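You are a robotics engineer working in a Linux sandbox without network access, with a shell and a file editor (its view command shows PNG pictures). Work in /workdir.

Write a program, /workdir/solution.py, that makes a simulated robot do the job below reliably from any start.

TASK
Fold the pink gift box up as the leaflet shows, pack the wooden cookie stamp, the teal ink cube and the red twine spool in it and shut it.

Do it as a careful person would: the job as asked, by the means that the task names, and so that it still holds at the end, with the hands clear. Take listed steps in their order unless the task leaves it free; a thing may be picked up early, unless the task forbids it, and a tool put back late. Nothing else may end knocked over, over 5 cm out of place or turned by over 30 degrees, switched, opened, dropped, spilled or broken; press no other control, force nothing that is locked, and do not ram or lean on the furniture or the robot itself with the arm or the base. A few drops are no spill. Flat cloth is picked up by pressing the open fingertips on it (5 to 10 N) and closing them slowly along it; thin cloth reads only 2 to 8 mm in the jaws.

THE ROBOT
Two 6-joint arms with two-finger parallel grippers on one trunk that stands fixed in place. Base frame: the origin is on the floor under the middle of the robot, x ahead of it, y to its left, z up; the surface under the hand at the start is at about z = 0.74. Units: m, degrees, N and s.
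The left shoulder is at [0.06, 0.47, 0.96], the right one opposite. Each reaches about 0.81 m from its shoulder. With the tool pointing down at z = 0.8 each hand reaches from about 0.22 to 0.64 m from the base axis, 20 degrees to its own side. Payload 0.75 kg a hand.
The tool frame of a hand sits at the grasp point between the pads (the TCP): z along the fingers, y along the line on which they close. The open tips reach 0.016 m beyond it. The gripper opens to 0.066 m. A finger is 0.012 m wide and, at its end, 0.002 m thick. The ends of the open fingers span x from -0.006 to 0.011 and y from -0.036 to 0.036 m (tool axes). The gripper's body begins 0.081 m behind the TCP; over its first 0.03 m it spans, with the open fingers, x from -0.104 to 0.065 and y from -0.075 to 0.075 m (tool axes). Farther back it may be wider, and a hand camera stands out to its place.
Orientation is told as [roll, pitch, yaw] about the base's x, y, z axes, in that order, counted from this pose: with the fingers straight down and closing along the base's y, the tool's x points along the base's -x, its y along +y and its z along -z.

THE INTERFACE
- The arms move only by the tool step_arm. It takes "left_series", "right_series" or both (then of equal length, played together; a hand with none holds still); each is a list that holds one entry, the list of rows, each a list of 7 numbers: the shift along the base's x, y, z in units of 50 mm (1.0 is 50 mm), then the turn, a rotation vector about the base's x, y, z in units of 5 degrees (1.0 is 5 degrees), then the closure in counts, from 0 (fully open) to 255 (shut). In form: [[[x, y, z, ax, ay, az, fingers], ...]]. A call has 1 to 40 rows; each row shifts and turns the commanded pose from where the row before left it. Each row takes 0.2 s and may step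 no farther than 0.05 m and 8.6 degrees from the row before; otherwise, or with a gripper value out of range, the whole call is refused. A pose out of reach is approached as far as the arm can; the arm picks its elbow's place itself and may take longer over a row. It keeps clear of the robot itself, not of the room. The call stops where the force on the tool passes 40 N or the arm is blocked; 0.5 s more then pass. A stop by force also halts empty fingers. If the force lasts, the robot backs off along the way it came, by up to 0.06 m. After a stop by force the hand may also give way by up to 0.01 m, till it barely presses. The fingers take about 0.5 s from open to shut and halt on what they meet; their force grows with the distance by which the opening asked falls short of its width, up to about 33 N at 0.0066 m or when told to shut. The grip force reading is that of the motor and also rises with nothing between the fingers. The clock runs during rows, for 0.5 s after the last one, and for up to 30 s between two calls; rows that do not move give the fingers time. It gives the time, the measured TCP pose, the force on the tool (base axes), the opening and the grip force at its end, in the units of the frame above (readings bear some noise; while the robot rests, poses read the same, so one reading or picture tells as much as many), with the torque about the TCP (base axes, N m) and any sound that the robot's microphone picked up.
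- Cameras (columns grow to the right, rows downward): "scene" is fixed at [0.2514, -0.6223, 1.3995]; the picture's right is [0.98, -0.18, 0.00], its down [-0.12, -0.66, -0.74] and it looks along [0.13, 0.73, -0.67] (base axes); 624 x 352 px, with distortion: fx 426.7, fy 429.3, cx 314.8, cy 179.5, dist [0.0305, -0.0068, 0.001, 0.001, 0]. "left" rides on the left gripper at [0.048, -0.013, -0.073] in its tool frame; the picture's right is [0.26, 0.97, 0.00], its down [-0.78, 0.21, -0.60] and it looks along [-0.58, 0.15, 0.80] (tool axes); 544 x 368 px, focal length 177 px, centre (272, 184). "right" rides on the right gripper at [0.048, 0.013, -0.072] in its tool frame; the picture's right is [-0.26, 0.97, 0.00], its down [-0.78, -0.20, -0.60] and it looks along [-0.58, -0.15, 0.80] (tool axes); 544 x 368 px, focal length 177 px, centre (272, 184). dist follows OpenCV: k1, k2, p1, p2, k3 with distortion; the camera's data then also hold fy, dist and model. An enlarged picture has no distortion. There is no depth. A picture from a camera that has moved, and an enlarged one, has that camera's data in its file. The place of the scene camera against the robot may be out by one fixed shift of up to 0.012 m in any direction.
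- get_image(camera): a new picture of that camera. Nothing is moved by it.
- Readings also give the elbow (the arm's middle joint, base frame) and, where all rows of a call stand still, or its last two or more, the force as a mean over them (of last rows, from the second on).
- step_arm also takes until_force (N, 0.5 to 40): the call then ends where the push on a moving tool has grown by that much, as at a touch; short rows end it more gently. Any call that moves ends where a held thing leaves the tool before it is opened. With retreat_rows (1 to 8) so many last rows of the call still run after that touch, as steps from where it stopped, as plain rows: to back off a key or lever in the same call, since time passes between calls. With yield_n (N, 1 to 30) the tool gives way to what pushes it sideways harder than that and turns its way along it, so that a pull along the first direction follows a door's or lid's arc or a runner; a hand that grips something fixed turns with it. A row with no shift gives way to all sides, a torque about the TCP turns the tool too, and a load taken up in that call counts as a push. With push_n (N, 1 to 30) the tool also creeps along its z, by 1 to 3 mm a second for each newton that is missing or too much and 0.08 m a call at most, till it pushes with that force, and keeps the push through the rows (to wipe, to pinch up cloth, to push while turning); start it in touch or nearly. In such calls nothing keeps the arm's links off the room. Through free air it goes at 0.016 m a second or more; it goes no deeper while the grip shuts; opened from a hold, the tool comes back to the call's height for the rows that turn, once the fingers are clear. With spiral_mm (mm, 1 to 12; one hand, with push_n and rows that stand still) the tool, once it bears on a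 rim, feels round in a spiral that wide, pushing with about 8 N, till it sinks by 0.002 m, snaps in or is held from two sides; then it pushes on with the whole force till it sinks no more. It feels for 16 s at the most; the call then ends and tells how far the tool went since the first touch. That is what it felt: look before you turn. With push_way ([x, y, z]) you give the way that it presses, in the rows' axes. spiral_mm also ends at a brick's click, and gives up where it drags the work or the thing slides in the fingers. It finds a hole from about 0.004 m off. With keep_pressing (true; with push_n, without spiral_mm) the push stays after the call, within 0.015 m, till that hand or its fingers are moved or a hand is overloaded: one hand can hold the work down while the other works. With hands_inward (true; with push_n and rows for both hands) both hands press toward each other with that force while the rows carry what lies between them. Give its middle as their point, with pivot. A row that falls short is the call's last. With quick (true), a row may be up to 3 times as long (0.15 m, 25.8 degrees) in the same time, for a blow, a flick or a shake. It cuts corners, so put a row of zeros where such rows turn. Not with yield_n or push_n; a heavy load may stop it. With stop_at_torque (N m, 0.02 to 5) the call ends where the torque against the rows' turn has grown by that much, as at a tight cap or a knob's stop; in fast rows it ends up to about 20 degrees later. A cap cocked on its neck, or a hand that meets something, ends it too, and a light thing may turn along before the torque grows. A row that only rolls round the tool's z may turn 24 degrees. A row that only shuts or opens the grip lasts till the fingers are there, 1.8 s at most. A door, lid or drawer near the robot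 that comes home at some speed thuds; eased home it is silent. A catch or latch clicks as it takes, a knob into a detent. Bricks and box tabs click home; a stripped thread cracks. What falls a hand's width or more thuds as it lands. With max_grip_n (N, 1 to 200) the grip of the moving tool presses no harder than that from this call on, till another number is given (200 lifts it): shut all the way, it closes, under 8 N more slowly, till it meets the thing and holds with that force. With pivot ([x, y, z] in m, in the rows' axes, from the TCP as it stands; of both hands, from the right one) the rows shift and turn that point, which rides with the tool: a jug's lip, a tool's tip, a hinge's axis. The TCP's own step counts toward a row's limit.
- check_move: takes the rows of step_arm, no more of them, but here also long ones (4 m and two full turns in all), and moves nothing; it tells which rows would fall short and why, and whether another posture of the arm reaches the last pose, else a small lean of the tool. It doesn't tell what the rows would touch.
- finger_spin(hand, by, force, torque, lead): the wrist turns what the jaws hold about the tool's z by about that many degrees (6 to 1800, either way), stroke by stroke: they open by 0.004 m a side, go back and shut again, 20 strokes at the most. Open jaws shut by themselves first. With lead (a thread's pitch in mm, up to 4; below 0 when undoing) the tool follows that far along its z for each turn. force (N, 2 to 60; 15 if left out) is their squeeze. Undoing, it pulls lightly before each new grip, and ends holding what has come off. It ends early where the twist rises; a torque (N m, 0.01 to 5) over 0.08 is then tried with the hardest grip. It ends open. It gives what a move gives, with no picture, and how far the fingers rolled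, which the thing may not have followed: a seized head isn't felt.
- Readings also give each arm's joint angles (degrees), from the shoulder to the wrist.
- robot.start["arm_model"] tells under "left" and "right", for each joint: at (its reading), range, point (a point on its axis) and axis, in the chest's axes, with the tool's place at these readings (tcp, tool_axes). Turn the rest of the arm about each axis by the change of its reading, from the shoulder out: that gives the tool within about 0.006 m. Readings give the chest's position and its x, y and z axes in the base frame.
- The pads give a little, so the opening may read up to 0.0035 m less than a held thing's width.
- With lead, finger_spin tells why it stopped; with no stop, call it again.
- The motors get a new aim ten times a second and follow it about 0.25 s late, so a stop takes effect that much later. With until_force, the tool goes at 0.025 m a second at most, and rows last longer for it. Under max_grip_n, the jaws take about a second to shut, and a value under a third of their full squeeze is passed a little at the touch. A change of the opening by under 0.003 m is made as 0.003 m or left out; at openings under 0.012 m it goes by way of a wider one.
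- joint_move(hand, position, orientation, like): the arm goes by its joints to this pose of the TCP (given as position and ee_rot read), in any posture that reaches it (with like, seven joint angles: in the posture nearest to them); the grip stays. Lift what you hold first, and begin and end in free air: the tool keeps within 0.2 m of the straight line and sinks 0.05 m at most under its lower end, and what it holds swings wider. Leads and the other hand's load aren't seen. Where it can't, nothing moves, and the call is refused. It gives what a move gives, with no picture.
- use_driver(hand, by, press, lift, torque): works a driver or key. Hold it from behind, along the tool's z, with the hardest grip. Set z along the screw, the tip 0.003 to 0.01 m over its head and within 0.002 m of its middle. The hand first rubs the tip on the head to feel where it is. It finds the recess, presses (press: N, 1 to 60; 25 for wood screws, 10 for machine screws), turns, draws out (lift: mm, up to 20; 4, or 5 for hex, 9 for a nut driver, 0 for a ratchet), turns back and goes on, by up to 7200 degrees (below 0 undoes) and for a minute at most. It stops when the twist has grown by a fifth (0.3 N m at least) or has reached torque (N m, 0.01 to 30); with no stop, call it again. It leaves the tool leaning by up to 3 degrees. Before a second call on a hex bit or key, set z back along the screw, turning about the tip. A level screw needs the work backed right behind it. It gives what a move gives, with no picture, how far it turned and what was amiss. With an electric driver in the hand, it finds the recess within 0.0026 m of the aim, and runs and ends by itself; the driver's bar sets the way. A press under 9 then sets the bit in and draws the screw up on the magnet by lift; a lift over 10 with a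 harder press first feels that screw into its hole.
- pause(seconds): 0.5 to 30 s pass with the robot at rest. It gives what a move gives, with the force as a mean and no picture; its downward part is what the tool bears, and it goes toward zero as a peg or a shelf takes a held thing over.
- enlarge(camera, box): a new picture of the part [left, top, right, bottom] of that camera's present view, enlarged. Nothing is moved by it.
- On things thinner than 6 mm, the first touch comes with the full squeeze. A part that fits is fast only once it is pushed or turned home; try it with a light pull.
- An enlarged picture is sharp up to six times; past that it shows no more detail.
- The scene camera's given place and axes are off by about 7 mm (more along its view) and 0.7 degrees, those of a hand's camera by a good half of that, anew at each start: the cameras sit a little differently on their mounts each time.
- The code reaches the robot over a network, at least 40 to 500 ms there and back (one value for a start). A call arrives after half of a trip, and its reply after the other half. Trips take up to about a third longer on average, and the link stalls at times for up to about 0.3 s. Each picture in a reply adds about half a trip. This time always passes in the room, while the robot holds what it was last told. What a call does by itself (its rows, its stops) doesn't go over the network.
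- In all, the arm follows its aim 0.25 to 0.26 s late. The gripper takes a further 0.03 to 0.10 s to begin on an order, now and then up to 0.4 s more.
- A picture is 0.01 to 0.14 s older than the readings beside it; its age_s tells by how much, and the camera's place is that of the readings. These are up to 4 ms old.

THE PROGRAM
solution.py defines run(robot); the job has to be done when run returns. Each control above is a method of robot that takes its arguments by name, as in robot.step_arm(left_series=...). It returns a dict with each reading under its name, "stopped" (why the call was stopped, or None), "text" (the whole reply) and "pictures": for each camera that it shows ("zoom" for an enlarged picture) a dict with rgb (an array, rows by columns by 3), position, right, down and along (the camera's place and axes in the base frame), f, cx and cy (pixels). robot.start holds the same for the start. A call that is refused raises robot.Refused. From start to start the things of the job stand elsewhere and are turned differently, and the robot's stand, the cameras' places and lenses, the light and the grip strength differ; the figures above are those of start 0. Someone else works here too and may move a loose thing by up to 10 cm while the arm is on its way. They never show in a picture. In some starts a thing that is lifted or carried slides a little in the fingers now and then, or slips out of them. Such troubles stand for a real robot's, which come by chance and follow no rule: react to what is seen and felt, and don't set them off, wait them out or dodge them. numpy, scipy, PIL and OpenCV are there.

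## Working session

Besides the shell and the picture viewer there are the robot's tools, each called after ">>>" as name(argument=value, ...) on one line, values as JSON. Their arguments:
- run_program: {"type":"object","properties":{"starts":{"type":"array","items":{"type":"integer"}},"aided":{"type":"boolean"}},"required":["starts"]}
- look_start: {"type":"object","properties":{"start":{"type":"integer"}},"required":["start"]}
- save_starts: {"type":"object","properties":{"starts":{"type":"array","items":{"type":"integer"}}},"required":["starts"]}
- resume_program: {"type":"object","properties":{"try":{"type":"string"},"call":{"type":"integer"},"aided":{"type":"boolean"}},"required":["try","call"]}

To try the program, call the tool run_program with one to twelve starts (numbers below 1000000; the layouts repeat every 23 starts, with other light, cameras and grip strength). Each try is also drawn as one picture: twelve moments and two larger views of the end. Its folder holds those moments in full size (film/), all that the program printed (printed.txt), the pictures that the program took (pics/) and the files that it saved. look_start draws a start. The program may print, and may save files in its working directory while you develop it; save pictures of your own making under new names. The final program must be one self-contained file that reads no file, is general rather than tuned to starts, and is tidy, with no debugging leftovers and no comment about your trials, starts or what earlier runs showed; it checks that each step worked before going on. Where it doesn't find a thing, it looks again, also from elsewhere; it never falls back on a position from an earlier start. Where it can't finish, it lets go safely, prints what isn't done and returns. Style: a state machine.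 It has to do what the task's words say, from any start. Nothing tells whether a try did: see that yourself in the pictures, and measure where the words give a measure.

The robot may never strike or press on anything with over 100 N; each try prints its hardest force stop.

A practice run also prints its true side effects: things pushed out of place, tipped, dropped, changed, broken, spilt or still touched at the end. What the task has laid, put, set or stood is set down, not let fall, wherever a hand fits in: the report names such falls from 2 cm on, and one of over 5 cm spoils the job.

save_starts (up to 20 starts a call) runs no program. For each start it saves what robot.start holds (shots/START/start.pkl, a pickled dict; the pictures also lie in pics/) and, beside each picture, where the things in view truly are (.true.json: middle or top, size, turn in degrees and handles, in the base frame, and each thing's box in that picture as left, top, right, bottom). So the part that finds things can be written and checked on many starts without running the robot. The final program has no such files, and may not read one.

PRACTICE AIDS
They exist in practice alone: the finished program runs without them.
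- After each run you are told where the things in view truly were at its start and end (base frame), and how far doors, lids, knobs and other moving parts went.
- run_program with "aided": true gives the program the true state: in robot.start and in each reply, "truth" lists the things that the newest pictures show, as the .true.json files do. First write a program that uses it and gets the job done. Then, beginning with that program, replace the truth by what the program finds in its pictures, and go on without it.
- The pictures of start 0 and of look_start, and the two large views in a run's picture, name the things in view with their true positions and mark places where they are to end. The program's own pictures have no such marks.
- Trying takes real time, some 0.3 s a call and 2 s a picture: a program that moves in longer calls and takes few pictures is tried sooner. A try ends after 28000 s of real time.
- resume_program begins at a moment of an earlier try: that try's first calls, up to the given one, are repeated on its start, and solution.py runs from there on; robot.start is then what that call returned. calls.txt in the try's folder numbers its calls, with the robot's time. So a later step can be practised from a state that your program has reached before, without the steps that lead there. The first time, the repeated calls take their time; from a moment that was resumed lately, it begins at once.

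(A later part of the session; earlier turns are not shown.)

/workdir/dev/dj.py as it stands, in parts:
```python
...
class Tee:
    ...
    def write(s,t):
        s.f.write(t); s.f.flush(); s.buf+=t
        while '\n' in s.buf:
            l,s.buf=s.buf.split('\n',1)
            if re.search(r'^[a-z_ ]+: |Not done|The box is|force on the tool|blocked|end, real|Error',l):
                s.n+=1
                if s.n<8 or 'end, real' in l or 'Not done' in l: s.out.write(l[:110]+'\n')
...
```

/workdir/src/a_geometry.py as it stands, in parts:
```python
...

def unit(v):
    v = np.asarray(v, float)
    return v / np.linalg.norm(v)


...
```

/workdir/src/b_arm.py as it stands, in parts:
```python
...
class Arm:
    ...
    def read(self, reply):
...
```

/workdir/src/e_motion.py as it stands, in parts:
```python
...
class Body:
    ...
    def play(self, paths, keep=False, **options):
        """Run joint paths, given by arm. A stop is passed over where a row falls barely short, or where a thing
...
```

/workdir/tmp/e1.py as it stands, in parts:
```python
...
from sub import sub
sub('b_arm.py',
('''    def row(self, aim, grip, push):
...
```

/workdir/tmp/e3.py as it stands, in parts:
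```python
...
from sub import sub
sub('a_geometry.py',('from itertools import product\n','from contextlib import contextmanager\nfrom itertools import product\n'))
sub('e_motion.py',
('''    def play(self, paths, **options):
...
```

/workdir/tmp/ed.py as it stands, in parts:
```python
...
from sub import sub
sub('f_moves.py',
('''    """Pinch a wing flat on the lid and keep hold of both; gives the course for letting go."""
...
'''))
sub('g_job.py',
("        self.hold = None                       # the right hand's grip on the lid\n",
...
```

```bash
cd /workdir; cat src/c_blank.py | head -70; sed -n 1,25p src/d_vision.py; cat dev/dry.py | head -60
```

```text
def mirrored(half):
    return half + [(x, -y) for x, y in half[::-1] if y != 0]


HALF_OUTLINE = [
    (-111.8, 0), (-113.1, 5), (-116.8, 8.6), (-121.7, 9.8), (-121.7, 90), (-119.5, 90), (-118.2, 120),
    (-104, 145), (-66.3, 145), (-61.5, 140.5), (-61, 93), (-59.5, 95), (-59.8, 157.5), (-56, 157.5),
    (-53.3, 224), (-42.5, 224), (-40, 226.6), (-22, 226.6), (-19.5, 224), (19.5, 224), (22, 226.6),
    (40, 226.6), (42.5, 224), (53.3, 224), (56, 157.5), (59.8, 157.5), (59.5, 95), (61, 93),
    (61.5, 140.5), (66.3, 145), (104, 145), (118.2, 120), (119.5, 92), (122, 90), (124.5, 84),
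    (126.5, 93), (130, 100.8), (140.4, 113.6), (154.3, 125.3), (172.5, 137), (211, 137), (230, 84),
    (238, 84), (238, 78.7), (272, 78.7), (282, 77), (290, 71), (294, 63), (295, 55), (295, 0)]
OUTLINE = np.array(mirrored(HALF_OUTLINE)) * MM


def lying(x, y, yaw):
    """Frame of a thing that lies on the table."""
    return frame([x, y, TABLE], rotation([0, 0, yaw]))


def side_panels(side, s):
    """The panels on one side of the blank: parent, a point of the crease, outward heading, corners."""
    ear = [(61, 90), (61.5, 140.5), (66.3, 145), (104, 145), (118.2, 120), (119.5, 90)]
    wing = [(124.5, 82.5), (126.5, 93), (130, 100.8), (140.4, 113.6), (154.3, 125.3), (172.5, 137),
            (211, 137), (230, 82.5)]
    panels = {
        "front ear": ("front", (-90, 90), [(-x, y) for x, y in ear]),
        "back ear": ("back", (90, 90), ear),
        "outer": ("base", (0, 93.3), [(-59.7, 93.3), (-59.7, 156.4), (59.7, 156.4), (59.7, 93.3)]),
        "top": (side + " outer", (0, 156.4), [(-56, 156.4), (-56, 163), (56, 163), (56, 156.4)]),
        "inner": (side + " top", (0, 163), [(-56, 163), (-53.3, 224), (53.3, 224), (56, 163)]),
        "wing": ("lid", (180, 82.5), wing)}
    return {f"{side} {name}": (parent, (x, s * y), 90 * s, [(u, s * v) for u, v in corners])
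            for name, (parent, (x, y), corners) in panels.items()}


PANELS = {
    "base": (None, (0, 0), 0, mirrored([(-59, 93.3), (59, 93.3)])),
    "front": ("base", (-59, 0), 180, mirrored([(-121.7, 90), (-59, 90)])),
    "back": ("base", (59, 0), 0, mirrored([(59, 90), (122, 90)])),
    "lid": ("back", (122, 0), 0, mirrored([(122, 82.5), (237, 82.5)])),
    "tuck": ("lid", (237, 0), 0, mirrored([(237, 78.7)] + HALF_OUTLINE[-6:-1])),
    **side_panels("left", 1), **side_panels("right", -1)}


def borders(corners):
    """Outward normals and distances of a convex panel's edges."""
    corners = np.array(corners) * MM
    normals = (np.roll(corners, -1, 0) - corners)[:, ::-1] * [1, -1]
    normals /= np.linalg.norm(normals, axis=1, keepdims=True)
    normals *= np.sign(((corners - corners.mean(0)) * normals).sum(1))[:, None]
    return normals, (corners * normals).sum(1)


BORDERS = {name: borders(panel[3]) for name, panel in PANELS.items()}


def family(name):
    """A panel and all that hang on it."""
    return [name] + [kin for child, panel in PANELS.items() if panel[0] == name for kin in family(child)]


class Carton:
    """The box as far as it is folded: its place on the table and the angle of every crease."""

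    def __init__(self, place, angles=None):
        self.place = np.array(place, float)
        self.angles = {name: 0.0 for name in PANELS} | (angles or {})
        self.frames = {}
        self.coming = []                       # later shapes that the arms are to leave room for


class View:
    """A picture with its camera; a hand's view keeps the arm's reading for later correction."""

    def __init__(self, picture, arm=None):
        self.rgb = picture["rgb"].astype(np.float32)
        self.focal = np.array([picture["f"], picture.get("fy", picture["f"])])
        self.centre = np.array([picture["cx"], picture["cy"]]) - 0.5
        self.dist = picture.get("dist", np.zeros(5))
        axes = np.column_stack([picture["right"], picture["down"], picture["along"]])
        self.pose = frame(picture["position"], Rotation.from_matrix(axes).as_matrix())
        self.arm = arm
        if arm:
            self.q = arm.q.copy()
            self.seat = inverse(arm.chain.forward(self.q)) @ self.pose
            self.pose = self.corrected(arm.offset, arm.mount)
        self.white = self.table_colour()
        self.colour = cv2.GaussianBlur(self.rgb, (0, 0), 0.6) / self.white
        red, green, blue = self.colour.transpose(2, 0, 1)
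        pink = (red + 0.8 * blue - 1.8 * green - 0.045 * np.maximum(1 - red, 0)) / (red + green + blue + 0.1) / 0.115
        glare = (self.rgb[..., 0] > 249) & (self.rgb[..., 1] < 243)
        self.pink = np.clip(np.where(glare, np.maximum(pink, (blue - 1.02 * green) / 0.075), pink), -0.15, 1)
        dark = cv2.morphologyEx((self.colour.max(-1) < 0.36).astype(np.uint8), cv2.MORPH_OPEN, np.ones((5, 5)))
        self.blind = cv2.dilate(cv2.morphologyEx(dark, cv2.MORPH_CLOSE, np.ones((11, 11))), np.ones((7, 7)))
"""Dry run of the Job against a kinematic stand-in: dry.py <layouts...>; with no layout, runs solution.py."""
import sys,inspect; sys.path.insert(0,'/workdir/dev')
import dv,dj
from dj import *
os.chdir('/workdir/tmp'); LAY=pickle.load(open('/workdir/dev/layouts.pkl','rb'))
class Fake:
    class Refused(Exception): pass
    rows=0
    def __init__(s,k): s.start=pickle.load(open('/workdir/shots/%d/start.pkl'%k,'rb')); s.T=LAY[k]; s.k=k
    def __getattr__(s,name):
        def f(**kw):
            for k in('left_series','right_series'):
                if k in kw:
                    r=np.array(kw[k][0]); assert len(r)<=40
                    a,b=np.linalg.norm(r[:,:3],axis=1).max(),np.linalg.norm(r[:,3:6],axis=1).max()*5
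                    if a>1 or b>8.6: print('!! ROW TOO LONG',a,b)
                    s.rows+=len(r)
            s.rows+=3+5*kw.get('seconds',0); c=kw.get('camera','scene')
            return {'t':s.rows/5,'text':'','stopped':None,'pictures':{c:s.start['pictures'][c]},**({'heard':'click click'} if 'roll_side' in [f.function for f in inspect.stack(0)[:12]] else {})}
        return f
_call=Body.call
def call(self,name,**kw):
    r=_call(self,name,**kw); st={f.function:f.frame for f in inspect.stack(0)[:7]}
    for a in self.arms.values():
        a.q=a.aim-a.offset
        if a.grip<255: a.gap=.066*(1-a.grip/255)
        elif a.side+'_series' in kw and 'squeeze' in st:
            a.gap=st['transfer'].f_locals['course'].carry[0].gap if 'transfer' in st else next((g for n,g in dict(pinch_up=.062,flatten_wing=.0065,grip_corner=.045).items() if n in st),.002)
    return r
Body.call=call
def stub(F):
    b=F.T['pink gift box']; P=np.array([*b['centre'][:2],np.radians(b['yaw']+90)])
    dv.track=lambda v,c,d:(1,c); dv.sweep=lambda v,c,*a:Carton(P); dv.agreement=lambda *a:(1,99); dv.refine=lambda v,c,*a:c
    dv.table_edge=lambda v:.252 if F.k in(3,6,9,17) else .205 if F.k in(5,18) else .18
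    dv.lock_on=lambda v,c:type('R',(),dict(view=v))(); dv.calibrate=lambda a,f,p:(P,.1)
    t=F.T['teal ink cube']; tray=inverse(lying(*t['centre'][:2],np.radians(t['yaw'])))
    dv.bare_table=lambda v,s:(np.abs(apply(tray,[*s,0])[:2])-[.05,.125]).max()>.045
    def spot(s,view,item,centre,span,least=0):
        fn=[f.function for f in inspect.stack(0)[:4]]; t=F.T.get(item.name) or F.T['teal ink cube']
        if 'seek' in fn: s.places[item]=frame([*t['centre'][:2],.763],turn(Z,t['yaw']))
        elif 'reach_item' in fn: s.places[item]=inspect.stack(0)[1].frame.f_locals['before']
        else: s.places[item]=s.carton.base
        return True
    DevJob.spot=spot
if len(sys.argv)>1:
    for k in map(int,sys.argv[1:]):
        F=Fake(k); stub(F); print('== layout',k); play(F)
else:
    import runpy; F=Fake(16); stub(F); runpy.run_path('/workdir/solution.py')['run'](F)
```

```bash
cd /workdir; python3 - <<'P'
def head(f,text):
    p='src/'+f; s=open(p).read().lstrip('\n'); open(p,'w').write(text+'\n\n'+s)
head('a_geometry.py','''"""Folds the pink gift box, packs the stamp, the ink cube and the twine spool in it, and shuts it.

The class Job, near the end, is the state machine. Both hands first look at the flat blank from many sides, which
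calibrates arms and cameras. The left hand then does the folding while the right one holds the box: back wall, front
wall, and for each side its ears, its outer wall and its inner wall, till the tabs click. The items are set in one by
one, by way of a spot between the hands where the left one cannot reach them. Last come tuck, wings and lid.
A model of the box is fitted to new pictures after each step, and a step that has not worked is done again.

Lengths are in metres and angles in degrees, but for joint angles and the box's yaw (radians) and where mm are named.
"""''')
s=open('src/a_geometry.py').read()
s=s.replace("\n\ndef unit(v):","\n\n# Geometry\n\ndef unit(v):",1); open('src/a_geometry.py','w').write(s)
head('b_arm.py','# The arms')
head('c_blank.py','# The box: x runs toward the lid and y to the left of the flat blank, in mm')
head('d_vision.py','# Seeing the box')
head('d_witems.py','# Seeing the items')
head('e_motion.py','# Moving')
head('f_moves.py','# The handwork')
head('g_job.py','# The job')
P
(time python3 dev/dry.py 3 16 2>&1 | grep -v "^    " | tail -70 | cut -c1-100 | awk '{printf "%s; ", $0} END {print ""}')
cat > solution.py <<'E'
import sys; sys.path.insert(0,'/workdir/dev')
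from dj import *
def run(robot): play(robot,quiet=True,until='erect_front')
E
```

```text
[59 107s] lay_out; [71 125s] lay_out; [71 125s] crease_wing; [88 154s] raise_back; [113 213s] crease_front; [142 262s] crease_front; [159 289s] erect_front; [182 334s] set_front; [194 364s] fold_back_ear; [212 403s] fold_front_ear; [224 435s] curl_side; [237 471s] square_walls; [243 479s] roll_side; [267 523s] fold_back_ear; [296 584s] fold_front_ear;   cost 0.9 left ['right front ear'] post 0.04 (d0.53 pitch50 slack23) right back ear/fing32@10:1 fro; [304 605s] curl_side; [316 633s] square_walls; [316 633s] roll_side; [325 646s] fetch_item; [343 678s] stow_item; [361 710s] fetch_item; [379 741s] stow_item; [397 774s] fetch_item; [415 804s] stow_item; [433 836s] crease_tuck; [467 890s] fold_right_wing; [481 918s] fold_left_wing; [494 942s] shut_lid; [520 991s] check_lid; [523 995s] check_lid; Not done: the lid is down, but a flap sticks out.; [527 1001s] end, real 64s; == layout 16; [0 0s] find_box; [6 5s] calibrate; [54 97s] find_items; [58 107s] lay_out; [70 124s] lay_out; [70 124s] crease_wing; [87 153s] raise_back; [112 213s] crease_front; [141 260s] crease_front; [158 284s] erect_front; [181 329s] set_front; [193 361s] fold_back_ear; [211 404s] fold_front_ear; [223 433s] curl_side; [236 468s] square_walls; [242 476s] roll_side; [266 519s] fold_back_ear; [295 579s] fold_front_ear;   cost 0.9 left ['right front ear'] post 0.04 (d0.53 pitch50 slack23) right back ear/fing32@10:1 fro; [303 600s] curl_side; [315 629s] square_walls; [315 629s] roll_side; [324 642s] fetch_item; [342 677s] stow_item; [360 707s] fetch_item; [378 742s] stow_item; [396 772s] fetch_item; [414 806s] stow_item; [432 840s] crease_tuck; [466 894s] fold_right_wing; [480 916s] fold_left_wing; [493 938s] shut_lid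; [519 986s] check_lid; [522 990s] check_lid; Not done: the lid is down, but a flap sticks out.; [526 999s] end, real 73s; 
real	2m19.269s
user	2m18.808s
sys	0m0.192s
```

>>> run_program(starts=[80,83,84,86,88,73,75,79,81,82], aided=true)

```text
start 80: the program ran to its end; ended at 383 s after 184 calls; force stops 0; side effects: none; picture: runs/092_start80/film.png
truly, at the start (base frame, m): pink gift box middle [0.273, 0.188, 0.741], turned -60.0 degrees; wooden cookie stamp middle [0.409, -0.237, 0.753], turned -63.0 degrees; pink gift box inside top [0.276, 0.19, 0.743], turned -60.0 degrees; teal ink cube middle [0.476, -0.203, 0.753], turned -63.0 degrees; red twine spool middle [0.543, -0.169, 0.753], turned -63.0 degrees; pink gift box right outer wall middle [0.335, 0.08, 0.741], turned to -0.0 degrees (shut 90.0, open 0.0); pink gift box right wall top middle [0.353, 0.05, 0.741], turned to 0.0 degrees (shut 90.0, open 0.0); pink gift box right back ear middle [0.408, 0.132, 0.741], turned to 0.0 degrees (shut 90.0, open 0.0); pink gift box right inner wall middle [0.37, 0.02, 0.741], turned to 0.0 degrees (shut 90.0, open 0.0); pink gift box right front ear middle [0.254, 0.043, 0.741], turned to -0.0 degrees (shut 90.0, open 0.0); pink gift box back wall middle [0.351, 0.233, 0.741], turned to -0.0 degrees (shut 90.0, open 0.0); pink gift box front wall middle [0.195, 0.143, 0.741], turned to 0.0 degrees (shut 90.0, open 0.0); pink gift box right lid wing middle [0.481, 0.187, 0.741], turned to 0.0 degrees (shut 90.0, open 0.0); pink gift box lid middle [0.428, 0.278, 0.741], turned to -0.0 degrees (shut 90.0, open 0.0); narrow kit tray middle [0.476, -0.203, 0.745], turned -63.0 degrees; pink gift box left outer wall middle [0.21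, 0.296, 0.741], turned to -0.0 degrees (shut 90.0, open 0.0)
truly, at the end (base frame, m): pink gift box middle [0.351, 0.238, 0.741], turned -152.0 degrees; wooden cookie stamp middle [0.409, -0.237, 0.753], turned -63.0 degrees; pink gift box inside top [0.353, 0.234, 0.743], turned -152.0 degrees; teal ink cube middle [0.476, -0.203, 0.753], turned -63.0 degrees; red twine spool middle [0.543, -0.169, 0.753], turned -63.0 degrees; pink gift box right lid wing middle [0.303, 0.105, 0.858], turned to 1.1 degrees (shut 90.0, open 0.0); pink gift box tuck flap middle [0.407, 0.134, 0.939], turned to 0.3 degrees (shut 90.0, open 0.0); pink gift box lid middle [0.396, 0.155, 0.857], turned to 0.9 degrees (shut 90.0, open 0.0); pink gift box right back ear middle [0.282, 0.122, 0.77], turned to -1.3 degrees (shut 90.0, open 0.0); pink gift box right outer wall middle [0.241, 0.179, 0.742], turned to 0.0 degrees (shut 90.0, open 0.0); pink gift box right wall top middle [0.211, 0.162, 0.742], turned to -0.1 degrees (shut 90.0, open 0.0); pink gift box right inner wall middle [0.181, 0.146, 0.742], turned to 0.1 degrees (shut 90.0, open 0.0); pink gift box back wall middle [0.384, 0.178, 0.772], turned to 72.6 degrees (shut 90.0, open 0.0); pink gift box right front ear middle [0.208, 0.259, 0.754], turned to 1.3 degrees (shut 90.0, open 0.0); pink gift box left lid wing middle [0.489, 0.204, 0.857], turned to -2.8 degrees (shut 90.0, open 0.0); pink gift box front wall middle [0.31, 0.315, 0.754], turned to 23.6 degrees (shut 90.0, open 0.0)
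truly, parts that move: pink gift box right outer wall turns from 90 (shut) to 0 (open) degrees: -0 at the start, -0 to 0.2 on the way, 0 at the end; pink gift box right wall top turns from 90 (shut) to 0 (open) degrees: 0 at the start, -0.2 to 0 on the way, -0.1 at the end; pink gift box right back ear turns from 90 (shut) to 0 (open) degrees: 0 at the start, -1.3 to 0.2 on the way, -1.3 at the end; pink gift box right inner wall turns from 90 (shut) to 0 (open) degrees: 0 at the start, 0 to 0.3 on the way, 0.1 at the end; pink gift box right front ear turns from 90 (shut) to 0 (open) degrees: -0 at the start, -0 to 1.3 on the way, 1.3 at the end; pink gift box back wall turns from 90 (shut) to 0 (open) degrees: -0 at the start, -0 to 85.5 on the way, 72.6 at the end; pink gift box front wall turns from 90 (shut) to 0 (open) degrees: 0 at the start, 0 to 46.6 on the way, 23.6 at the end; pink gift box right lid wing turns from 90 (shut) to 0 (open) degrees: 0 at the start, 0 to 1.2 on the way, 1.1 at the end
[184 382s] end, real 544s

start 83: the program ran to its end; ended at 545 s after 265 calls; force stops 0; side effects: none; picture: runs/092_start83/film.png
truly, at the start (base frame, m): pink gift box middle [0.318, 0.168, 0.741], turned -100.0 degrees; wooden cookie stamp middle [0.483, -0.255, 0.753], turned 5.0 degrees; pink gift box inside top [0.322, 0.167, 0.743], turned -100.0 degrees; teal ink cube middle [0.477, -0.18, 0.753], turned 5.0 degrees; red twine spool middle [0.471, -0.105, 0.753], turned 5.0 degrees; narrow kit tray middle [0.477, -0.18, 0.745], turned 5.0 degrees; pink gift box right inner wall middle [0.284, -0.023, 0.741], turned to 0.0 degrees (shut 90.0, open 0.0); pink gift box right wall top middle [0.29, 0.011, 0.741], turned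 to 0.0 degrees (shut 90.0, open 0.0); pink gift box front wall middle [0.229, 0.184, 0.741], turned to 0.0 degrees (shut 90.0, open 0.0); pink gift box right back ear middle [0.385, 0.038, 0.741], turned to 0.0 degrees (shut 90.0, open 0.0); pink gift box back wall middle [0.407, 0.152, 0.741], turned to -0.0 degrees (shut 90.0, open 0.0); pink gift box right outer wall middle [0.296, 0.045, 0.741], turned to -0.0 degrees (shut 90.0, open 0.0); pink gift box right lid wing middle [0.477, 0.032, 0.741], turned to 0.0 degrees (shut 90.0, open 0.0); pink gift box left outer wall middle [0.34, 0.291, 0.741], turned to -0.0 degrees (shut 90.0, open 0.0); pink gift box right front ear middle [0.21, 0.069, 0.741], turned to -0.0 degrees (shut 90.0, open 0.0); pink gift box left front ear middle [0.251, 0.298, 0.741], turned to -0.0 degrees (shut 90.0, open 0.0)
truly, at the end (base frame, m): pink gift box middle [0.359, 0.235, 0.741], turned -152.0 degrees; wooden cookie stamp middle [0.483, -0.255, 0.753], turned 5.0 degrees; pink gift box inside top [0.361, 0.231, 0.743], turned -152.0 degrees; teal ink cube middle [0.477, -0.18, 0.753], turned 5.0 degrees; red twine spool middle [0.471, -0.105, 0.753], turned 5.0 degrees; pink gift box right lid wing middle [0.31, 0.102, 0.858], turned to 1.1 degrees (shut 90.0, open 0.0); pink gift box tuck flap middle [0.414, 0.131, 0.939], turned to 1.3 degrees (shut 90.0, open 0.0); pink gift box lid middle [0.403, 0.152, 0.857], turned to 1.0 degrees (shut 90.0, open 0.0); pink gift box right back ear middle [0.289, 0.12, 0.77], turned to -0.1 degrees (shut 90.0, open 0.0); pink gift box right outer wall middle [0.249, 0.176, 0.742], turned to 0.0 degrees (shut 90.0, open 0.0); pink gift box right wall top middle [0.218, 0.16, 0.742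], turned to -0.3 degrees (shut 90.0, open 0.0); pink gift box right inner wall middle [0.188, 0.144, 0.742], turned to 0.2 degrees (shut 90.0, open 0.0); pink gift box back wall middle [0.392, 0.174, 0.772], turned to 72.7 degrees (shut 90.0, open 0.0); pink gift box right front ear middle [0.216, 0.257, 0.754], turned to 1.0 degrees (shut 90.0, open 0.0); pink gift box front wall middle [0.318, 0.312, 0.754], turned to 23.4 degrees (shut 90.0, open 0.0); pink gift box left lid wing middle [0.497, 0.2, 0.857], turned to -2.8 degrees (shut 90.0, open 0.0)
truly, parts that move: pink gift box right inner wall turns from 90 (shut) to 0 (open) degrees: 0 at the start, 0 to 0.8 on the way, 0.2 at the end; pink gift box right wall top turns from 90 (shut) to 0 (open) degrees: 0 at the start, -0.3 to 0.2 on the way, -0.3 at the end; pink gift box front wall turns from 90 (shut) to 0 (open) degrees: 0 at the start, 0 to 46.3 on the way, 23.4 at the end; pink gift box right back ear turns from 90 (shut) to 0 (open) degrees: 0 at the start, -0.1 to 0.1 on the way, -0.1 at the end; pink gift box back wall turns from 90 (shut) to 0 (open) degrees: -0 at the start, -0 to 86.2 on the way, 72.7 at the end; pink gift box right outer wall turns from 90 (shut) to 0 (open) degrees: -0 at the start, -0.9 to 1 on the way, 0 at the end; pink gift box right lid wing turns from 90 (shut) to 0 (open) degrees: 0 at the start, 0 to 1.1 on the way, 1.1 at the end; pink gift box left outer wall turns from 90 (shut) to 0 (open) degrees: -0 at the start, -0.1 to 0.4 on the way, 0 at the end
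[265 544s] end, real 706s

start 84: the program ran to its end; ended at 471 s after 231 calls; force stops 0; side effects: none; picture: runs/092_start84/film.png
truly, at the start (base frame, m): pink gift box middle [0.334, 0.184, 0.741], turned -103.0 degrees; wooden cookie stamp middle [0.543, -0.127, 0.753], turned 92.0 degrees; pink gift box inside top [0.338, 0.183, 0.743], turned -103.0 degrees; teal ink cube middle [0.468, -0.129, 0.753], turned 92.0 degrees; red twine spool middle [0.393, -0.131, 0.753], turned 92.0 degrees; pink gift box front wall middle [0.246, 0.204, 0.741], turned to 0.0 degrees (shut 90.0, open 0.0); pink gift box right outer wall middle [0.307, 0.062, 0.741], turned to -0.0 degrees (shut 90.0, open 0.0); pink gift box back wall middle [0.423, 0.164, 0.741], turned to -0.0 degrees (shut 90.0, open 0.0); pink gift box right inner wall middle [0.292, -0.005, 0.741], turned to 0.0 degrees (shut 90.0, open 0.0); pink gift box right front ear middle [0.222, 0.09, 0.741], turned to -0.0 degrees (shut 90.0, open 0.0); pink gift box right wall top middle [0.299, 0.028, 0.741], turned to 0.0 degrees (shut 90.0, open 0.0); pink gift box right back ear middle [0.396, 0.051, 0.741], turned to 0.0 degrees (shut 90.0, open 0.0); narrow kit tray middle [0.468, -0.129, 0.745], turned 92.0 degrees; pink gift box left outer wall middle [0.362, 0.306, 0.741], turned to -0.0 degrees (shut 90.0, open 0.0); pink gift box left front ear middle [0.273, 0.317, 0.741], turned to -0.0 degrees (shut 90.0, open 0.0); pink gift box left back ear middle [0.447, 0.278, 0.741], turned to 0.0 degrees (shut 90.0, open 0.0)
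truly, at the end (base frame, m): pink gift box middle [0.357, 0.231, 0.741], turned -153.0 degrees; pink gift box inside top [0.359, 0.228, 0.743], turned -153.0 degrees; red twine spool middle [0.393, -0.131, 0.753], turned 92.0 degrees; pink gift box tuck flap middle [0.409, 0.128, 0.939], turned to 0.2 degrees (shut 90.0, open 0.0); pink gift box lid middle [0.399, 0.149, 0.857], turned to 0.9 degrees (shut 90.0, open 0.0); pink gift box left lid wing middle [0.493, 0.195, 0.857], turned to -2.7 degrees (shut 90.0, open 0.0); pink gift box right lid wing middle [0.305, 0.101, 0.858], turned to 1.2 degrees (shut 90.0, open 0.0); pink gift box front wall middle [0.317, 0.31, 0.754], turned to 23.6 degrees (shut 90.0, open 0.0); pink gift box back wall middle [0.388, 0.171, 0.772], turned to 73.2 degrees (shut 90.0, open 0.0); pink gift box left front ear middle [0.421, 0.361, 0.754], turned to 0.8 degrees (shut 90.0, open 0.0); pink gift box left back ear middle [0.491, 0.223, 0.77], turned to -1.3 degrees (shut 90.0, open 0.0); pink gift box left outer wall middle [0.468, 0.288, 0.742], turned to 0.0 degrees (shut 90.0, open 0.0); pink gift box right front ear middle [0.214, 0.256, 0.754], turned to 1.2 degrees (shut 90.0, open 0.0); pink gift box left wall top middle [0.499, 0.304, 0.742], turned to 0.2 degrees (shut 90.0, open 0.0); pink gift box right back ear middle [0.284, 0.118, 0.77], turned to -1.3 degrees (shut 90.0, open 0.0); pink gift box right outer wall middle [0.245, 0.175, 0.742], turned to 0.1 degrees (shut 90.0, open 0.0)
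truly, parts that move: pink gift box front wall turns from 90 (shut) to 0 (open) degrees: 0 at the start, -0.3 to 46.7 on the way, 23.6 at the end; pink gift box right outer wall turns from 90 (shut) to 0 (open) degrees: -0 at the start, -0 to 0.6 on the way, 0.1 at the end; pink gift box back wall turns from 90 (shut) to 0 (open) degrees: -0 at the start, -0 to 86.6 on the way, 73.2 at the end; pink gift box right inner wall turns from 90 (shut) to 0 (open) degrees: 0 at the start, 0 to 0.4 on the way, 0.2 at the end; pink gift box right front ear turns from 90 (shut) to 0 (open) degrees: -0 at the start, -0 to 1.4 on the way, 1.2 at the end; pink gift box right wall top turns from 90 (shut) to 0 (open) degrees: 0 at the start, -0.4 to 0 on the way, -0.2 at the end; pink gift box right back ear turns from 90 (shut) to 0 (open) degrees: 0 at the start, -2.2 to 0 on the way, -1.3 at the end; pink gift box left outer wall turns from 90 (shut) to 0 (open) degrees: -0 at the start, -0.5 to 0.5 on the way, 0 at the end
[231 471s] end, real 667s

start 86: the program ran to its end; ended at 390 s after 199 calls; force stops 0; side effects: none; picture: runs/092_start86/film.png
truly, at the start (base frame, m): pink gift box middle [0.363, 0.222, 0.741], turned -112.0 degrees; wooden cookie stamp middle [0.566, -0.043, 0.753], turned -151.0 degrees; pink gift box inside top [0.366, 0.221, 0.743], turned -112.0 degrees; teal ink cube middle [0.602, -0.109, 0.753], turned -151.0 degrees; red twine spool middle [0.638, -0.175, 0.753], turned -151.0 degrees; narrow kit tray middle [0.602, -0.109, 0.745], turned -151.0 degrees; pink gift box right inner wall middle [0.291, 0.042, 0.741], turned to 0.0 degrees (shut 90.0, open 0.0); pink gift box right lid wing middle [0.491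, 0.058, 0.741], turned to 0.0 degrees (shut 90.0, open 0.0); pink gift box right back ear middle [0.403, 0.081, 0.741], turned to 0.0 degrees (shut 90.0, open 0.0); pink gift box right wall top middle [0.304, 0.074, 0.741], turned to 0.0 degrees (shut 90.0, open 0.0); pink gift box right outer wall middle [0.316, 0.106, 0.741], turned to -0.0 degrees (shut 90.0, open 0.0); pink gift box right front ear middle [0.237, 0.147, 0.741], turned to -0.0 degrees (shut 90.0, open 0.0); pink gift box front wall middle [0.279, 0.256, 0.741], turned to 0.0 degrees (shut 90.0, open 0.0); pink gift box back wall middle [0.447, 0.189, 0.741], turned to -0.0 degrees (shut 90.0, open 0.0); pink gift box left outer wall middle [0.409, 0.338, 0.741], turned to -0.0 degrees (shut 90.0, open 0.0); pink gift box left front ear middle [0.323, 0.363, 0.741], turned to -0.0 degrees (shut 90.0, open 0.0)
truly, at the end (base frame, m): pink gift box middle [0.355, 0.23, 0.741], turned -152.0 degrees; wooden cookie stamp middle [0.566, -0.043, 0.753], turned -151.0 degrees; pink gift box inside top [0.357, 0.227, 0.743], turned -152.0 degrees; teal ink cube middle [0.602, -0.109, 0.753], turned -151.0 degrees; red twine spool middle [0.638, -0.175, 0.753], turned -151.0 degrees; pink gift box right lid wing middle [0.306, 0.098, 0.858], turned to 1.3 degrees (shut 90.0, open 0.0); pink gift box right front ear middle [0.212, 0.252, 0.753], turned to 1.1 degrees (shut 90.0, open 0.0); pink gift box tuck flap middle [0.41, 0.127, 0.939], turned to 1.2 degrees (shut 90.0, open 0.0); pink gift box right outer wall middle [0.245, 0.171, 0.742], turned to 0.0 degrees (shut 90.0, open 0.0); pink gift box lid middle [0.399, 0.148, 0.857], turned to 0.9 degrees (shut 90.0, open 0.0); pink gift box right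 wall top middle [0.214, 0.155, 0.742], turned to -0.1 degrees (shut 90.0, open 0.0); pink gift box right back ear middle [0.285, 0.115, 0.77], turned to -0.9 degrees (shut 90.0, open 0.0); pink gift box right inner wall middle [0.184, 0.139, 0.742], turned to 0.1 degrees (shut 90.0, open 0.0); pink gift box front wall middle [0.314, 0.308, 0.753], turned to 22.4 degrees (shut 90.0, open 0.0); pink gift box back wall middle [0.387, 0.17, 0.772], turned to 72.8 degrees (shut 90.0, open 0.0); pink gift box left lid wing middle [0.493, 0.196, 0.857], turned to -2.8 degrees (shut 90.0, open 0.0)
truly, parts that move: pink gift box right inner wall turns from 90 (shut) to 0 (open) degrees: 0 at the start, 0 to 1 on the way, 0.1 at the end; pink gift box right lid wing turns from 90 (shut) to 0 (open) degrees: 0 at the start, 0 to 1.3 on the way, 1.3 at the end; pink gift box right back ear turns from 90 (shut) to 0 (open) degrees: 0 at the start, -1 to 0.1 on the way, -0.9 at the end; pink gift box right wall top turns from 90 (shut) to 0 (open) degrees: 0 at the start, -0.2 to 0.4 on the way, -0.1 at the end; pink gift box right outer wall turns from 90 (shut) to 0 (open) degrees: -0 at the start, -1.9 to 0.5 on the way, 0 at the end; pink gift box right front ear turns from 90 (shut) to 0 (open) degrees: -0 at the start, -0 to 1.2 on the way, 1.1 at the end; pink gift box front wall turns from 90 (shut) to 0 (open) degrees: 0 at the start, 0 to 44.8 on the way, 22.4 at the end; pink gift box back wall turns from 90 (shut) to 0 (open) degrees: -0 at the start, -0 to 87.2 on the way, 72.8 at the end
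[199 390s] end, real 563s

start 88: the program ran to its end; ended at 379 s after 184 calls; force stops 0; side effects: none; picture: runs/092_start88/film.png
truly, at the start (base frame, m): pink gift box middle [0.345, 0.252, 0.741], turned -66.0 degrees; wooden cookie stamp middle [0.499, -0.162, 0.753], turned 89.0 degrees; pink gift box inside top [0.348, 0.253, 0.743], turned -66.0 degrees; teal ink cube middle [0.424, -0.161, 0.753], turned 89.0 degrees; red twine spool middle [0.349, -0.16, 0.753], turned 89.0 degrees; narrow kit tray middle [0.424, -0.161, 0.745], turned 89.0 degrees; pink gift box right front ear middle [0.31, 0.109, 0.741], turned to -0.0 degrees (shut 90.0, open 0.0); pink gift box right outer wall middle [0.395, 0.138, 0.741], turned to -0.0 degrees (shut 90.0, open 0.0); pink gift box front wall middle [0.262, 0.215, 0.741], turned to 0.0 degrees (shut 90.0, open 0.0); pink gift box right wall top middle [0.41, 0.106, 0.741], turned to 0.0 degrees (shut 90.0, open 0.0); pink gift box right inner wall middle [0.424, 0.074, 0.741], turned to 0.0 degrees (shut 90.0, open 0.0); pink gift box right back ear middle [0.473, 0.182, 0.741], turned to 0.0 degrees (shut 90.0, open 0.0); pink gift box back wall middle [0.427, 0.289, 0.741], turned to -0.0 degrees (shut 90.0, open 0.0); pink gift box left front ear middle [0.216, 0.322, 0.741], turned to -0.0 degrees (shut 90.0, open 0.0); pink gift box left outer wall middle [0.294, 0.366, 0.741], turned to -0.0 degrees (shut 90.0, open 0.0); pink gift box right lid wing middle [0.552, 0.229, 0.741], turned to 0.0 degrees (shut 90.0, open 0.0)
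truly, at the end (base frame, m): pink gift box middle [0.355, 0.241, 0.741], turned -152.0 degrees; wooden cookie stamp middle [0.499, -0.162, 0.753], turned 89.0 degrees; pink gift box inside top [0.357, 0.237, 0.743], turned -152.0 degrees; teal ink cube middle [0.424, -0.161, 0.753], turned 89.0 degrees; red twine spool middle [0.349, -0.16, 0.753], turned 89.0 degrees; pink gift box right lid wing middle [0.305, 0.11, 0.858], turned to 0.4 degrees (shut 90.0, open 0.0); pink gift box right front ear middle [0.212, 0.263, 0.754], turned to 1.2 degrees (shut 90.0, open 0.0); pink gift box tuck flap middle [0.409, 0.139, 0.939], turned to 1.0 degrees (shut 90.0, open 0.0); pink gift box lid middle [0.398, 0.159, 0.857], turned to 1.0 degrees (shut 90.0, open 0.0); pink gift box right outer wall middle [0.245, 0.182, 0.742], turned to 0.1 degrees (shut 90.0, open 0.0); pink gift box right wall top middle [0.214, 0.166, 0.742], turned to -0.2 degrees (shut 90.0, open 0.0); pink gift box right back ear middle [0.284, 0.126, 0.77], turned to -1.2 degrees (shut 90.0, open 0.0); pink gift box front wall middle [0.314, 0.318, 0.754], turned to 22.7 degrees (shut 90.0, open 0.0); pink gift box right inner wall middle [0.183, 0.15, 0.742], turned to 0.2 degrees (shut 90.0, open 0.0); pink gift box back wall middle [0.387, 0.181, 0.772], turned to 73.4 degrees (shut 90.0, open 0.0); pink gift box left lid wing middle [0.492, 0.207, 0.858], turned to -2.9 degrees (shut 90.0, open 0.0)
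truly, parts that move: pink gift box right front ear turns from 90 (shut) to 0 (open) degrees: -0 at the start, -0 to 1.4 on the way, 1.2 at the end; pink gift box right outer wall turns from 90 (shut) to 0 (open) degrees: -0 at the start, -0 to 0.3 on the way, 0.1 at the end; pink gift box front wall turns from 90 (shut) to 0 (open) degrees: 0 at the start, 0 to 45.7 on the way, 22.7 at the end; pink gift box right wall top turns from 90 (shut) to 0 (open) degrees: 0 at the start, -0.3 to 0 on the way, -0.2 at the end; pink gift box right inner wall turns from 90 (shut) to 0 (open) degrees: 0 at the start, 0 to 0.3 on the way, 0.2 at the end; pink gift box right back ear turns from 90 (shut) to 0 (open) degrees: 0 at the start, -1.2 to 0.7 on the way, -1.2 at the end; pink gift box back wall turns from 90 (shut) to 0 (open) degrees: -0 at the start, -0 to 87.3 on the way, 73.4 at the end; pink gift box left front ear turns from 90 (shut) to 0 (open) degrees: -0 at the start, -0 to 0.4 on the way, 0.4 at the end
[184 378s] end, real 532s

start 73: the program ran to its end; ended at 485 s after 202 calls; force stops 0; side effects: none; picture: runs/092_start73/film.png
truly, at the start (base frame, m): pink gift box middle [0.305, 0.045, 0.741], turned -90.0 degrees; wooden cookie stamp middle [0.425, -0.234, 0.753], turned 170.0 degrees; pink gift box inside top [0.309, 0.045, 0.743], turned -90.0 degrees; teal ink cube middle [0.413, -0.308, 0.753], turned 170.0 degrees; red twine spool middle [0.4, -0.382, 0.753], turned 170.0 degrees; narrow kit tray middle [0.413, -0.308, 0.745], turned 170.0 degrees; pink gift box front wall middle [0.214, 0.045, 0.741], turned to 0.0 degrees (shut 90.0, open 0.0); pink gift box back wall middle [0.395, 0.045, 0.741], turned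 to -0.0 degrees (shut 90.0, open 0.0); pink gift box right outer wall middle [0.305, -0.08, 0.741], turned to -0.0 degrees (shut 90.0, open 0.0); pink gift box right front ear middle [0.215, -0.071, 0.741], turned to -0.0 degrees (shut 90.0, open 0.0); pink gift box left outer wall middle [0.305, 0.17, 0.741], turned to -0.0 degrees (shut 90.0, open 0.0); pink gift box right back ear middle [0.394, -0.072, 0.741], turned to 0.0 degrees (shut 90.0, open 0.0); pink gift box left front ear middle [0.216, 0.161, 0.741], turned to -0.0 degrees (shut 90.0, open 0.0); pink gift box right wall top middle [0.304, -0.115, 0.741], turned to 0.0 degrees (shut 90.0, open 0.0); pink gift box left back ear middle [0.394, 0.161, 0.741], turned to 0.0 degrees (shut 90.0, open 0.0); pink gift box left wall top middle [0.305, 0.205, 0.741], turned to 0.0 degrees (shut 90.0, open 0.0)
truly, at the end (base frame, m): pink gift box middle [0.364, 0.227, 0.741], turned -152.0 degrees; wooden cookie stamp middle [0.425, -0.234, 0.753], turned 170.0 degrees; pink gift box inside top [0.366, 0.224, 0.743], turned -152.0 degrees; teal ink cube middle [0.413, -0.308, 0.753], turned 170.0 degrees; red twine spool middle [0.4, -0.382, 0.753], turned 170.0 degrees; pink gift box tuck flap middle [0.418, 0.124, 0.939], turned to 0.6 degrees (shut 90.0, open 0.0); pink gift box lid middle [0.407, 0.145, 0.857], turned to 0.8 degrees (shut 90.0, open 0.0); pink gift box left lid wing middle [0.501, 0.193, 0.857], turned to -2.7 degrees (shut 90.0, open 0.0); pink gift box right lid wing middle [0.314, 0.096, 0.858], turned to 1.0 degrees (shut 90.0, open 0.0); pink gift box front wall middle [0.323, 0.305, 0.753], turned to 21.4 degrees (shut 90.0, open 0.0); pink gift box back wall middle [0.395, 0.167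, 0.772], turned to 73.1 degrees (shut 90.0, open 0.0); pink gift box left front ear middle [0.426, 0.358, 0.753], turned to 0.6 degrees (shut 90.0, open 0.0); pink gift box left back ear middle [0.498, 0.221, 0.77], turned to -1.1 degrees (shut 90.0, open 0.0); pink gift box left outer wall middle [0.474, 0.286, 0.741], turned to -0.0 degrees (shut 90.0, open 0.0); narrow kit tray middle [0.413, -0.308, 0.745], turned 170.0 degrees; pink gift box right front ear middle [0.22, 0.25, 0.753], turned to 1.2 degrees (shut 90.0, open 0.0)
truly, parts that move: pink gift box front wall turns from 90 (shut) to 0 (open) degrees: 0 at the start, 0 to 43.1 on the way, 21.4 at the end; pink gift box back wall turns from 90 (shut) to 0 (open) degrees: -0 at the start, -0 to 86.4 on the way, 73.1 at the end; pink gift box right outer wall turns from 90 (shut) to 0 (open) degrees: -0 at the start, -2.2 to 0.5 on the way, 0 at the end; pink gift box right front ear turns from 90 (shut) to 0 (open) degrees: -0 at the start, -0 to 1.3 on the way, 1.2 at the end; pink gift box left outer wall turns from 90 (shut) to 0 (open) degrees: -0 at the start, -0 to 0.7 on the way, -0 at the end; pink gift box right back ear turns from 90 (shut) to 0 (open) degrees: 0 at the start, -0.8 to 0.2 on the way, -0.8 at the end; pink gift box left front ear turns from 90 (shut) to 0 (open) degrees: -0 at the start, -0 to 0.6 on the way, 0.6 at the end; pink gift box right wall top turns from 90 (shut) to 0 (open) degrees: 0 at the start, -0.3 to 0.5 on the way, -0.2 at the end
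[202 484s] end, real 651s

start 75: the program ran to its end; ended at 464 s after 228 calls; force stops 0; side effects: none; picture: runs/092_start75/film.png
truly, at the start (base frame, m): pink gift box middle [0.39, 0.233, 0.741], turned -65.0 degrees; wooden cookie stamp middle [0.623, -0.14, 0.753], turned 97.0 degrees; pink gift box inside top [0.394, 0.234, 0.743], turned -65.0 degrees; teal ink cube middle [0.548, -0.15, 0.753], turned 97.0 degrees; red twine spool middle [0.474, -0.159, 0.753], turned 97.0 degrees; pink gift box front wall middle [0.308, 0.195, 0.741], turned to 0.0 degrees (shut 90.0, open 0.0); pink gift box right front ear middle [0.358, 0.09, 0.741], turned to -0.0 degrees (shut 90.0, open 0.0); pink gift box right outer wall middle [0.442, 0.119, 0.741], turned to -0.0 degrees (shut 90.0, open 0.0); pink gift box right wall top middle [0.457, 0.087, 0.741], turned to 0.0 degrees (shut 90.0, open 0.0); pink gift box left front ear middle [0.261, 0.301, 0.741], turned to -0.0 degrees (shut 90.0, open 0.0); pink gift box right inner wall middle [0.471, 0.056, 0.741], turned to 0.0 degrees (shut 90.0, open 0.0); pink gift box back wall middle [0.473, 0.27, 0.741], turned to -0.0 degrees (shut 90.0, open 0.0); pink gift box right back ear middle [0.52, 0.164, 0.741], turned to 0.0 degrees (shut 90.0, open 0.0); pink gift box left outer wall middle [0.339, 0.346, 0.741], turned to -0.0 degrees (shut 90.0, open 0.0); pink gift box left wall top middle [0.324, 0.378, 0.741], turned to 0.0 degrees (shut 90.0, open 0.0); pink gift box left back ear middle [0.423, 0.375, 0.741], turned to 0.0 degrees (shut 90.0, open 0.0)
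truly, at the end (base frame, m): pink gift box middle [0.357, 0.231, 0.741], turned -153.0 degrees; wooden cookie stamp middle [0.623, -0.14, 0.753], turned 97.0 degrees; pink gift box inside top [0.359, 0.228, 0.743], turned -153.0 degrees; pink gift box tuck flap middle [0.411, 0.127, 0.938], turned to 0.1 degrees (shut 90.0, open 0.0); pink gift box lid middle [0.4, 0.148, 0.857], turned to 0.7 degrees (shut 90.0, open 0.0); pink gift box left lid wing middle [0.494, 0.196, 0.857], turned to -2.7 degrees (shut 90.0, open 0.0); pink gift box right lid wing middle [0.307, 0.099, 0.857], turned to 0.0 degrees (shut 90.0, open 0.0); pink gift box front wall middle [0.316, 0.309, 0.753], turned to 22.5 degrees (shut 90.0, open 0.0); pink gift box back wall middle [0.388, 0.171, 0.772], turned to 72.8 degrees (shut 90.0, open 0.0); pink gift box left front ear middle [0.42, 0.362, 0.753], turned to 0.1 degrees (shut 90.0, open 0.0); pink gift box left back ear middle [0.491, 0.224, 0.77], turned to -1.2 degrees (shut 90.0, open 0.0); pink gift box left outer wall middle [0.468, 0.289, 0.742], turned to 0.0 degrees (shut 90.0, open 0.0); pink gift box right front ear middle [0.214, 0.255, 0.754], turned to 1.2 degrees (shut 90.0, open 0.0); pink gift box right back ear middle [0.285, 0.117, 0.77], turned to -1.2 degrees (shut 90.0, open 0.0); pink gift box left wall top middle [0.499, 0.305, 0.742], turned to 0.2 degrees (shut 90.0, open 0.0); pink gift box right outer wall middle [0.246, 0.174, 0.742], turned to 0.0 degrees (shut 90.0, open 0.0)
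truly, parts that move: pink gift box front wall turns from 90 (shut) to 0 (open) degrees: 0 at the start, 0 to 44.8 on the way, 22.5 at the end; pink gift box right front ear turns from 90 (shut) to 0 (open) degrees: -0 at the start, -0 to 1.4 on the way, 1.2 at the end; pink gift box right outer wall turns from 90 (shut) to 0 (open) degrees: -0 at the start, -0 to 0.4 on the way, 0 at the end; pink gift box right wall top turns from 90 (shut) to 0 (open) degrees: 0 at the start, -0.2 to 0 on the way, -0.1 at the end; pink gift box left front ear turns from 90 (shut) to 0 (open) degrees: -0 at the start, -0 to 0.1 on the way, 0.1 at the end; pink gift box right inner wall turns from 90 (shut) to 0 (open) degrees: 0 at the start, 0 to 0.3 on the way, 0.1 at the end; pink gift box back wall turns from 90 (shut) to 0 (open) degrees: -0 at the start, -0 to 86.2 on the way, 72.8 at the end; pink gift box right back ear turns from 90 (shut) to 0 (open) degrees: 0 at the start, -3.2 to 1.3 on the way, -1.2 at the end
[228 463s] end, real 666s

start 79: the program ran to its end; ended at 399 s after 211 calls; force stops 1, the hardest at 40 N; side effects: none; picture: runs/092_start79/film.png
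truly, at the start (base frame, m): pink gift box middle [0.348, 0.214, 0.741], turned -71.0 degrees; wooden cookie stamp middle [0.472, -0.227, 0.753], turned 97.0 degrees; pink gift box inside top [0.351, 0.216, 0.743], turned -71.0 degrees; teal ink cube middle [0.398, -0.236, 0.753], turned 97.0 degrees; red twine spool middle [0.323, -0.245, 0.753], turned 97.0 degrees; pink gift box front wall middle [0.262, 0.185, 0.741], turned to 0.0 degrees (shut 90.0, open 0.0); pink gift box right front ear middle [0.301, 0.076, 0.741], turned to -0.0 degrees (shut 90.0, open 0.0); pink gift box right outer wall middle [0.388, 0.096, 0.741], turned to -0.0 degrees (shut 90.0, open 0.0); pink gift box right wall top middle [0.399, 0.063, 0.741], turned to 0.0 degrees (shut 90.0, open 0.0); pink gift box back wall middle [0.434, 0.243, 0.741], turned to -0.0 degrees (shut 90.0, open 0.0); pink gift box right back ear middle [0.47, 0.133, 0.741], turned to 0.0 degrees (shut 90.0, open 0.0); pink gift box right inner wall middle [0.41, 0.03, 0.741], turned to 0.0 degrees (shut 90.0, open 0.0); pink gift box left front ear middle [0.226, 0.296, 0.741], turned to -0.0 degrees (shut 90.0, open 0.0); pink gift box left outer wall middle [0.307, 0.333, 0.741], turned to -0.0 degrees (shut 90.0, open 0.0); narrow kit tray middle [0.398, -0.236, 0.745], turned 97.0 degrees; pink gift box left wall top middle [0.296, 0.366, 0.741], turned to 0.0 degrees (shut 90.0, open 0.0)
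truly, at the end (base frame, m): pink gift box middle [0.352, 0.238, 0.741], turned -152.0 degrees; wooden cookie stamp middle [0.472, -0.227, 0.753], turned 97.0 degrees; pink gift box inside top [0.354, 0.235, 0.743], turned -152.0 degrees; teal ink cube middle [0.398, -0.236, 0.753], turned 97.0 degrees; red twine spool middle [0.323, -0.245, 0.753], turned 97.0 degrees; pink gift box right lid wing middle [0.304, 0.105, 0.857], turned to 1.1 degrees (shut 90.0, open 0.0); pink gift box right front ear middle [0.209, 0.259, 0.754], turned to 1.2 degrees (shut 90.0, open 0.0); pink gift box tuck flap middle [0.408, 0.134, 0.938], turned to 0.4 degrees (shut 90.0, open 0.0); pink gift box right outer wall middle [0.242, 0.179, 0.742], turned to 0.0 degrees (shut 90.0, open 0.0); pink gift box lid middle [0.397, 0.155, 0.857], turned to 0.9 degrees (shut 90.0, open 0.0); pink gift box right wall top middle [0.211, 0.162, 0.742], turned to -0.2 degrees (shut 90.0, open 0.0); pink gift box right back ear middle [0.283, 0.123, 0.77], turned to -1.3 degrees (shut 90.0, open 0.0); pink gift box front wall middle [0.311, 0.315, 0.754], turned to 24.4 degrees (shut 90.0, open 0.0); pink gift box right inner wall middle [0.181, 0.146, 0.742], turned to 0.2 degrees (shut 90.0, open 0.0); pink gift box back wall middle [0.385, 0.178, 0.772], turned to 72.6 degrees (shut 90.0, open 0.0); pink gift box left lid wing middle [0.49, 0.204, 0.857], turned to -2.8 degrees (shut 90.0, open 0.0)
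truly, parts that move: pink gift box front wall turns from 90 (shut) to 0 (open) degrees: 0 at the start, -0.2 to 48.5 on the way, 24.4 at the end; pink gift box right front ear turns from 90 (shut) to 0 (open) degrees: -0 at the start, -0 to 1.4 on the way, 1.2 at the end; pink gift box right outer wall turns from 90 (shut) to 0 (open) degrees: -0 at the start, -3.8 to 0.5 on the way, 0 at the end; pink gift box right wall top turns from 90 (shut) to 0 (open) degrees: 0 at the start, -0.2 to 0.9 on the way, -0.2 at the end; pink gift box back wall turns from 90 (shut) to 0 (open) degrees: -0 at the start, -0 to 86.4 on the way, 72.6 at the end; pink gift box right back ear turns from 90 (shut) to 0 (open) degrees: 0 at the start, -1.3 to 0.3 on the way, -1.3 at the end; pink gift box right inner wall turns from 90 (shut) to 0 (open) degrees: 0 at the start, 0 to 1.9 on the way, 0.2 at the end; pink gift box left front ear turns from 90 (shut) to 0 (open) degrees: -0 at the start, -0 to 1 on the way, 0.9 at the end
  [146] row 3 (left hand): the force on the tool passed its limit at 40 N (the readings are from a
crease_front: a hand was stopped on its way
[211 399s] end, real 576s

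start 81: the program ran to its end; ended at 362 s after 188 calls; force stops 0; side effects: none; picture: runs/092_start81/film.png
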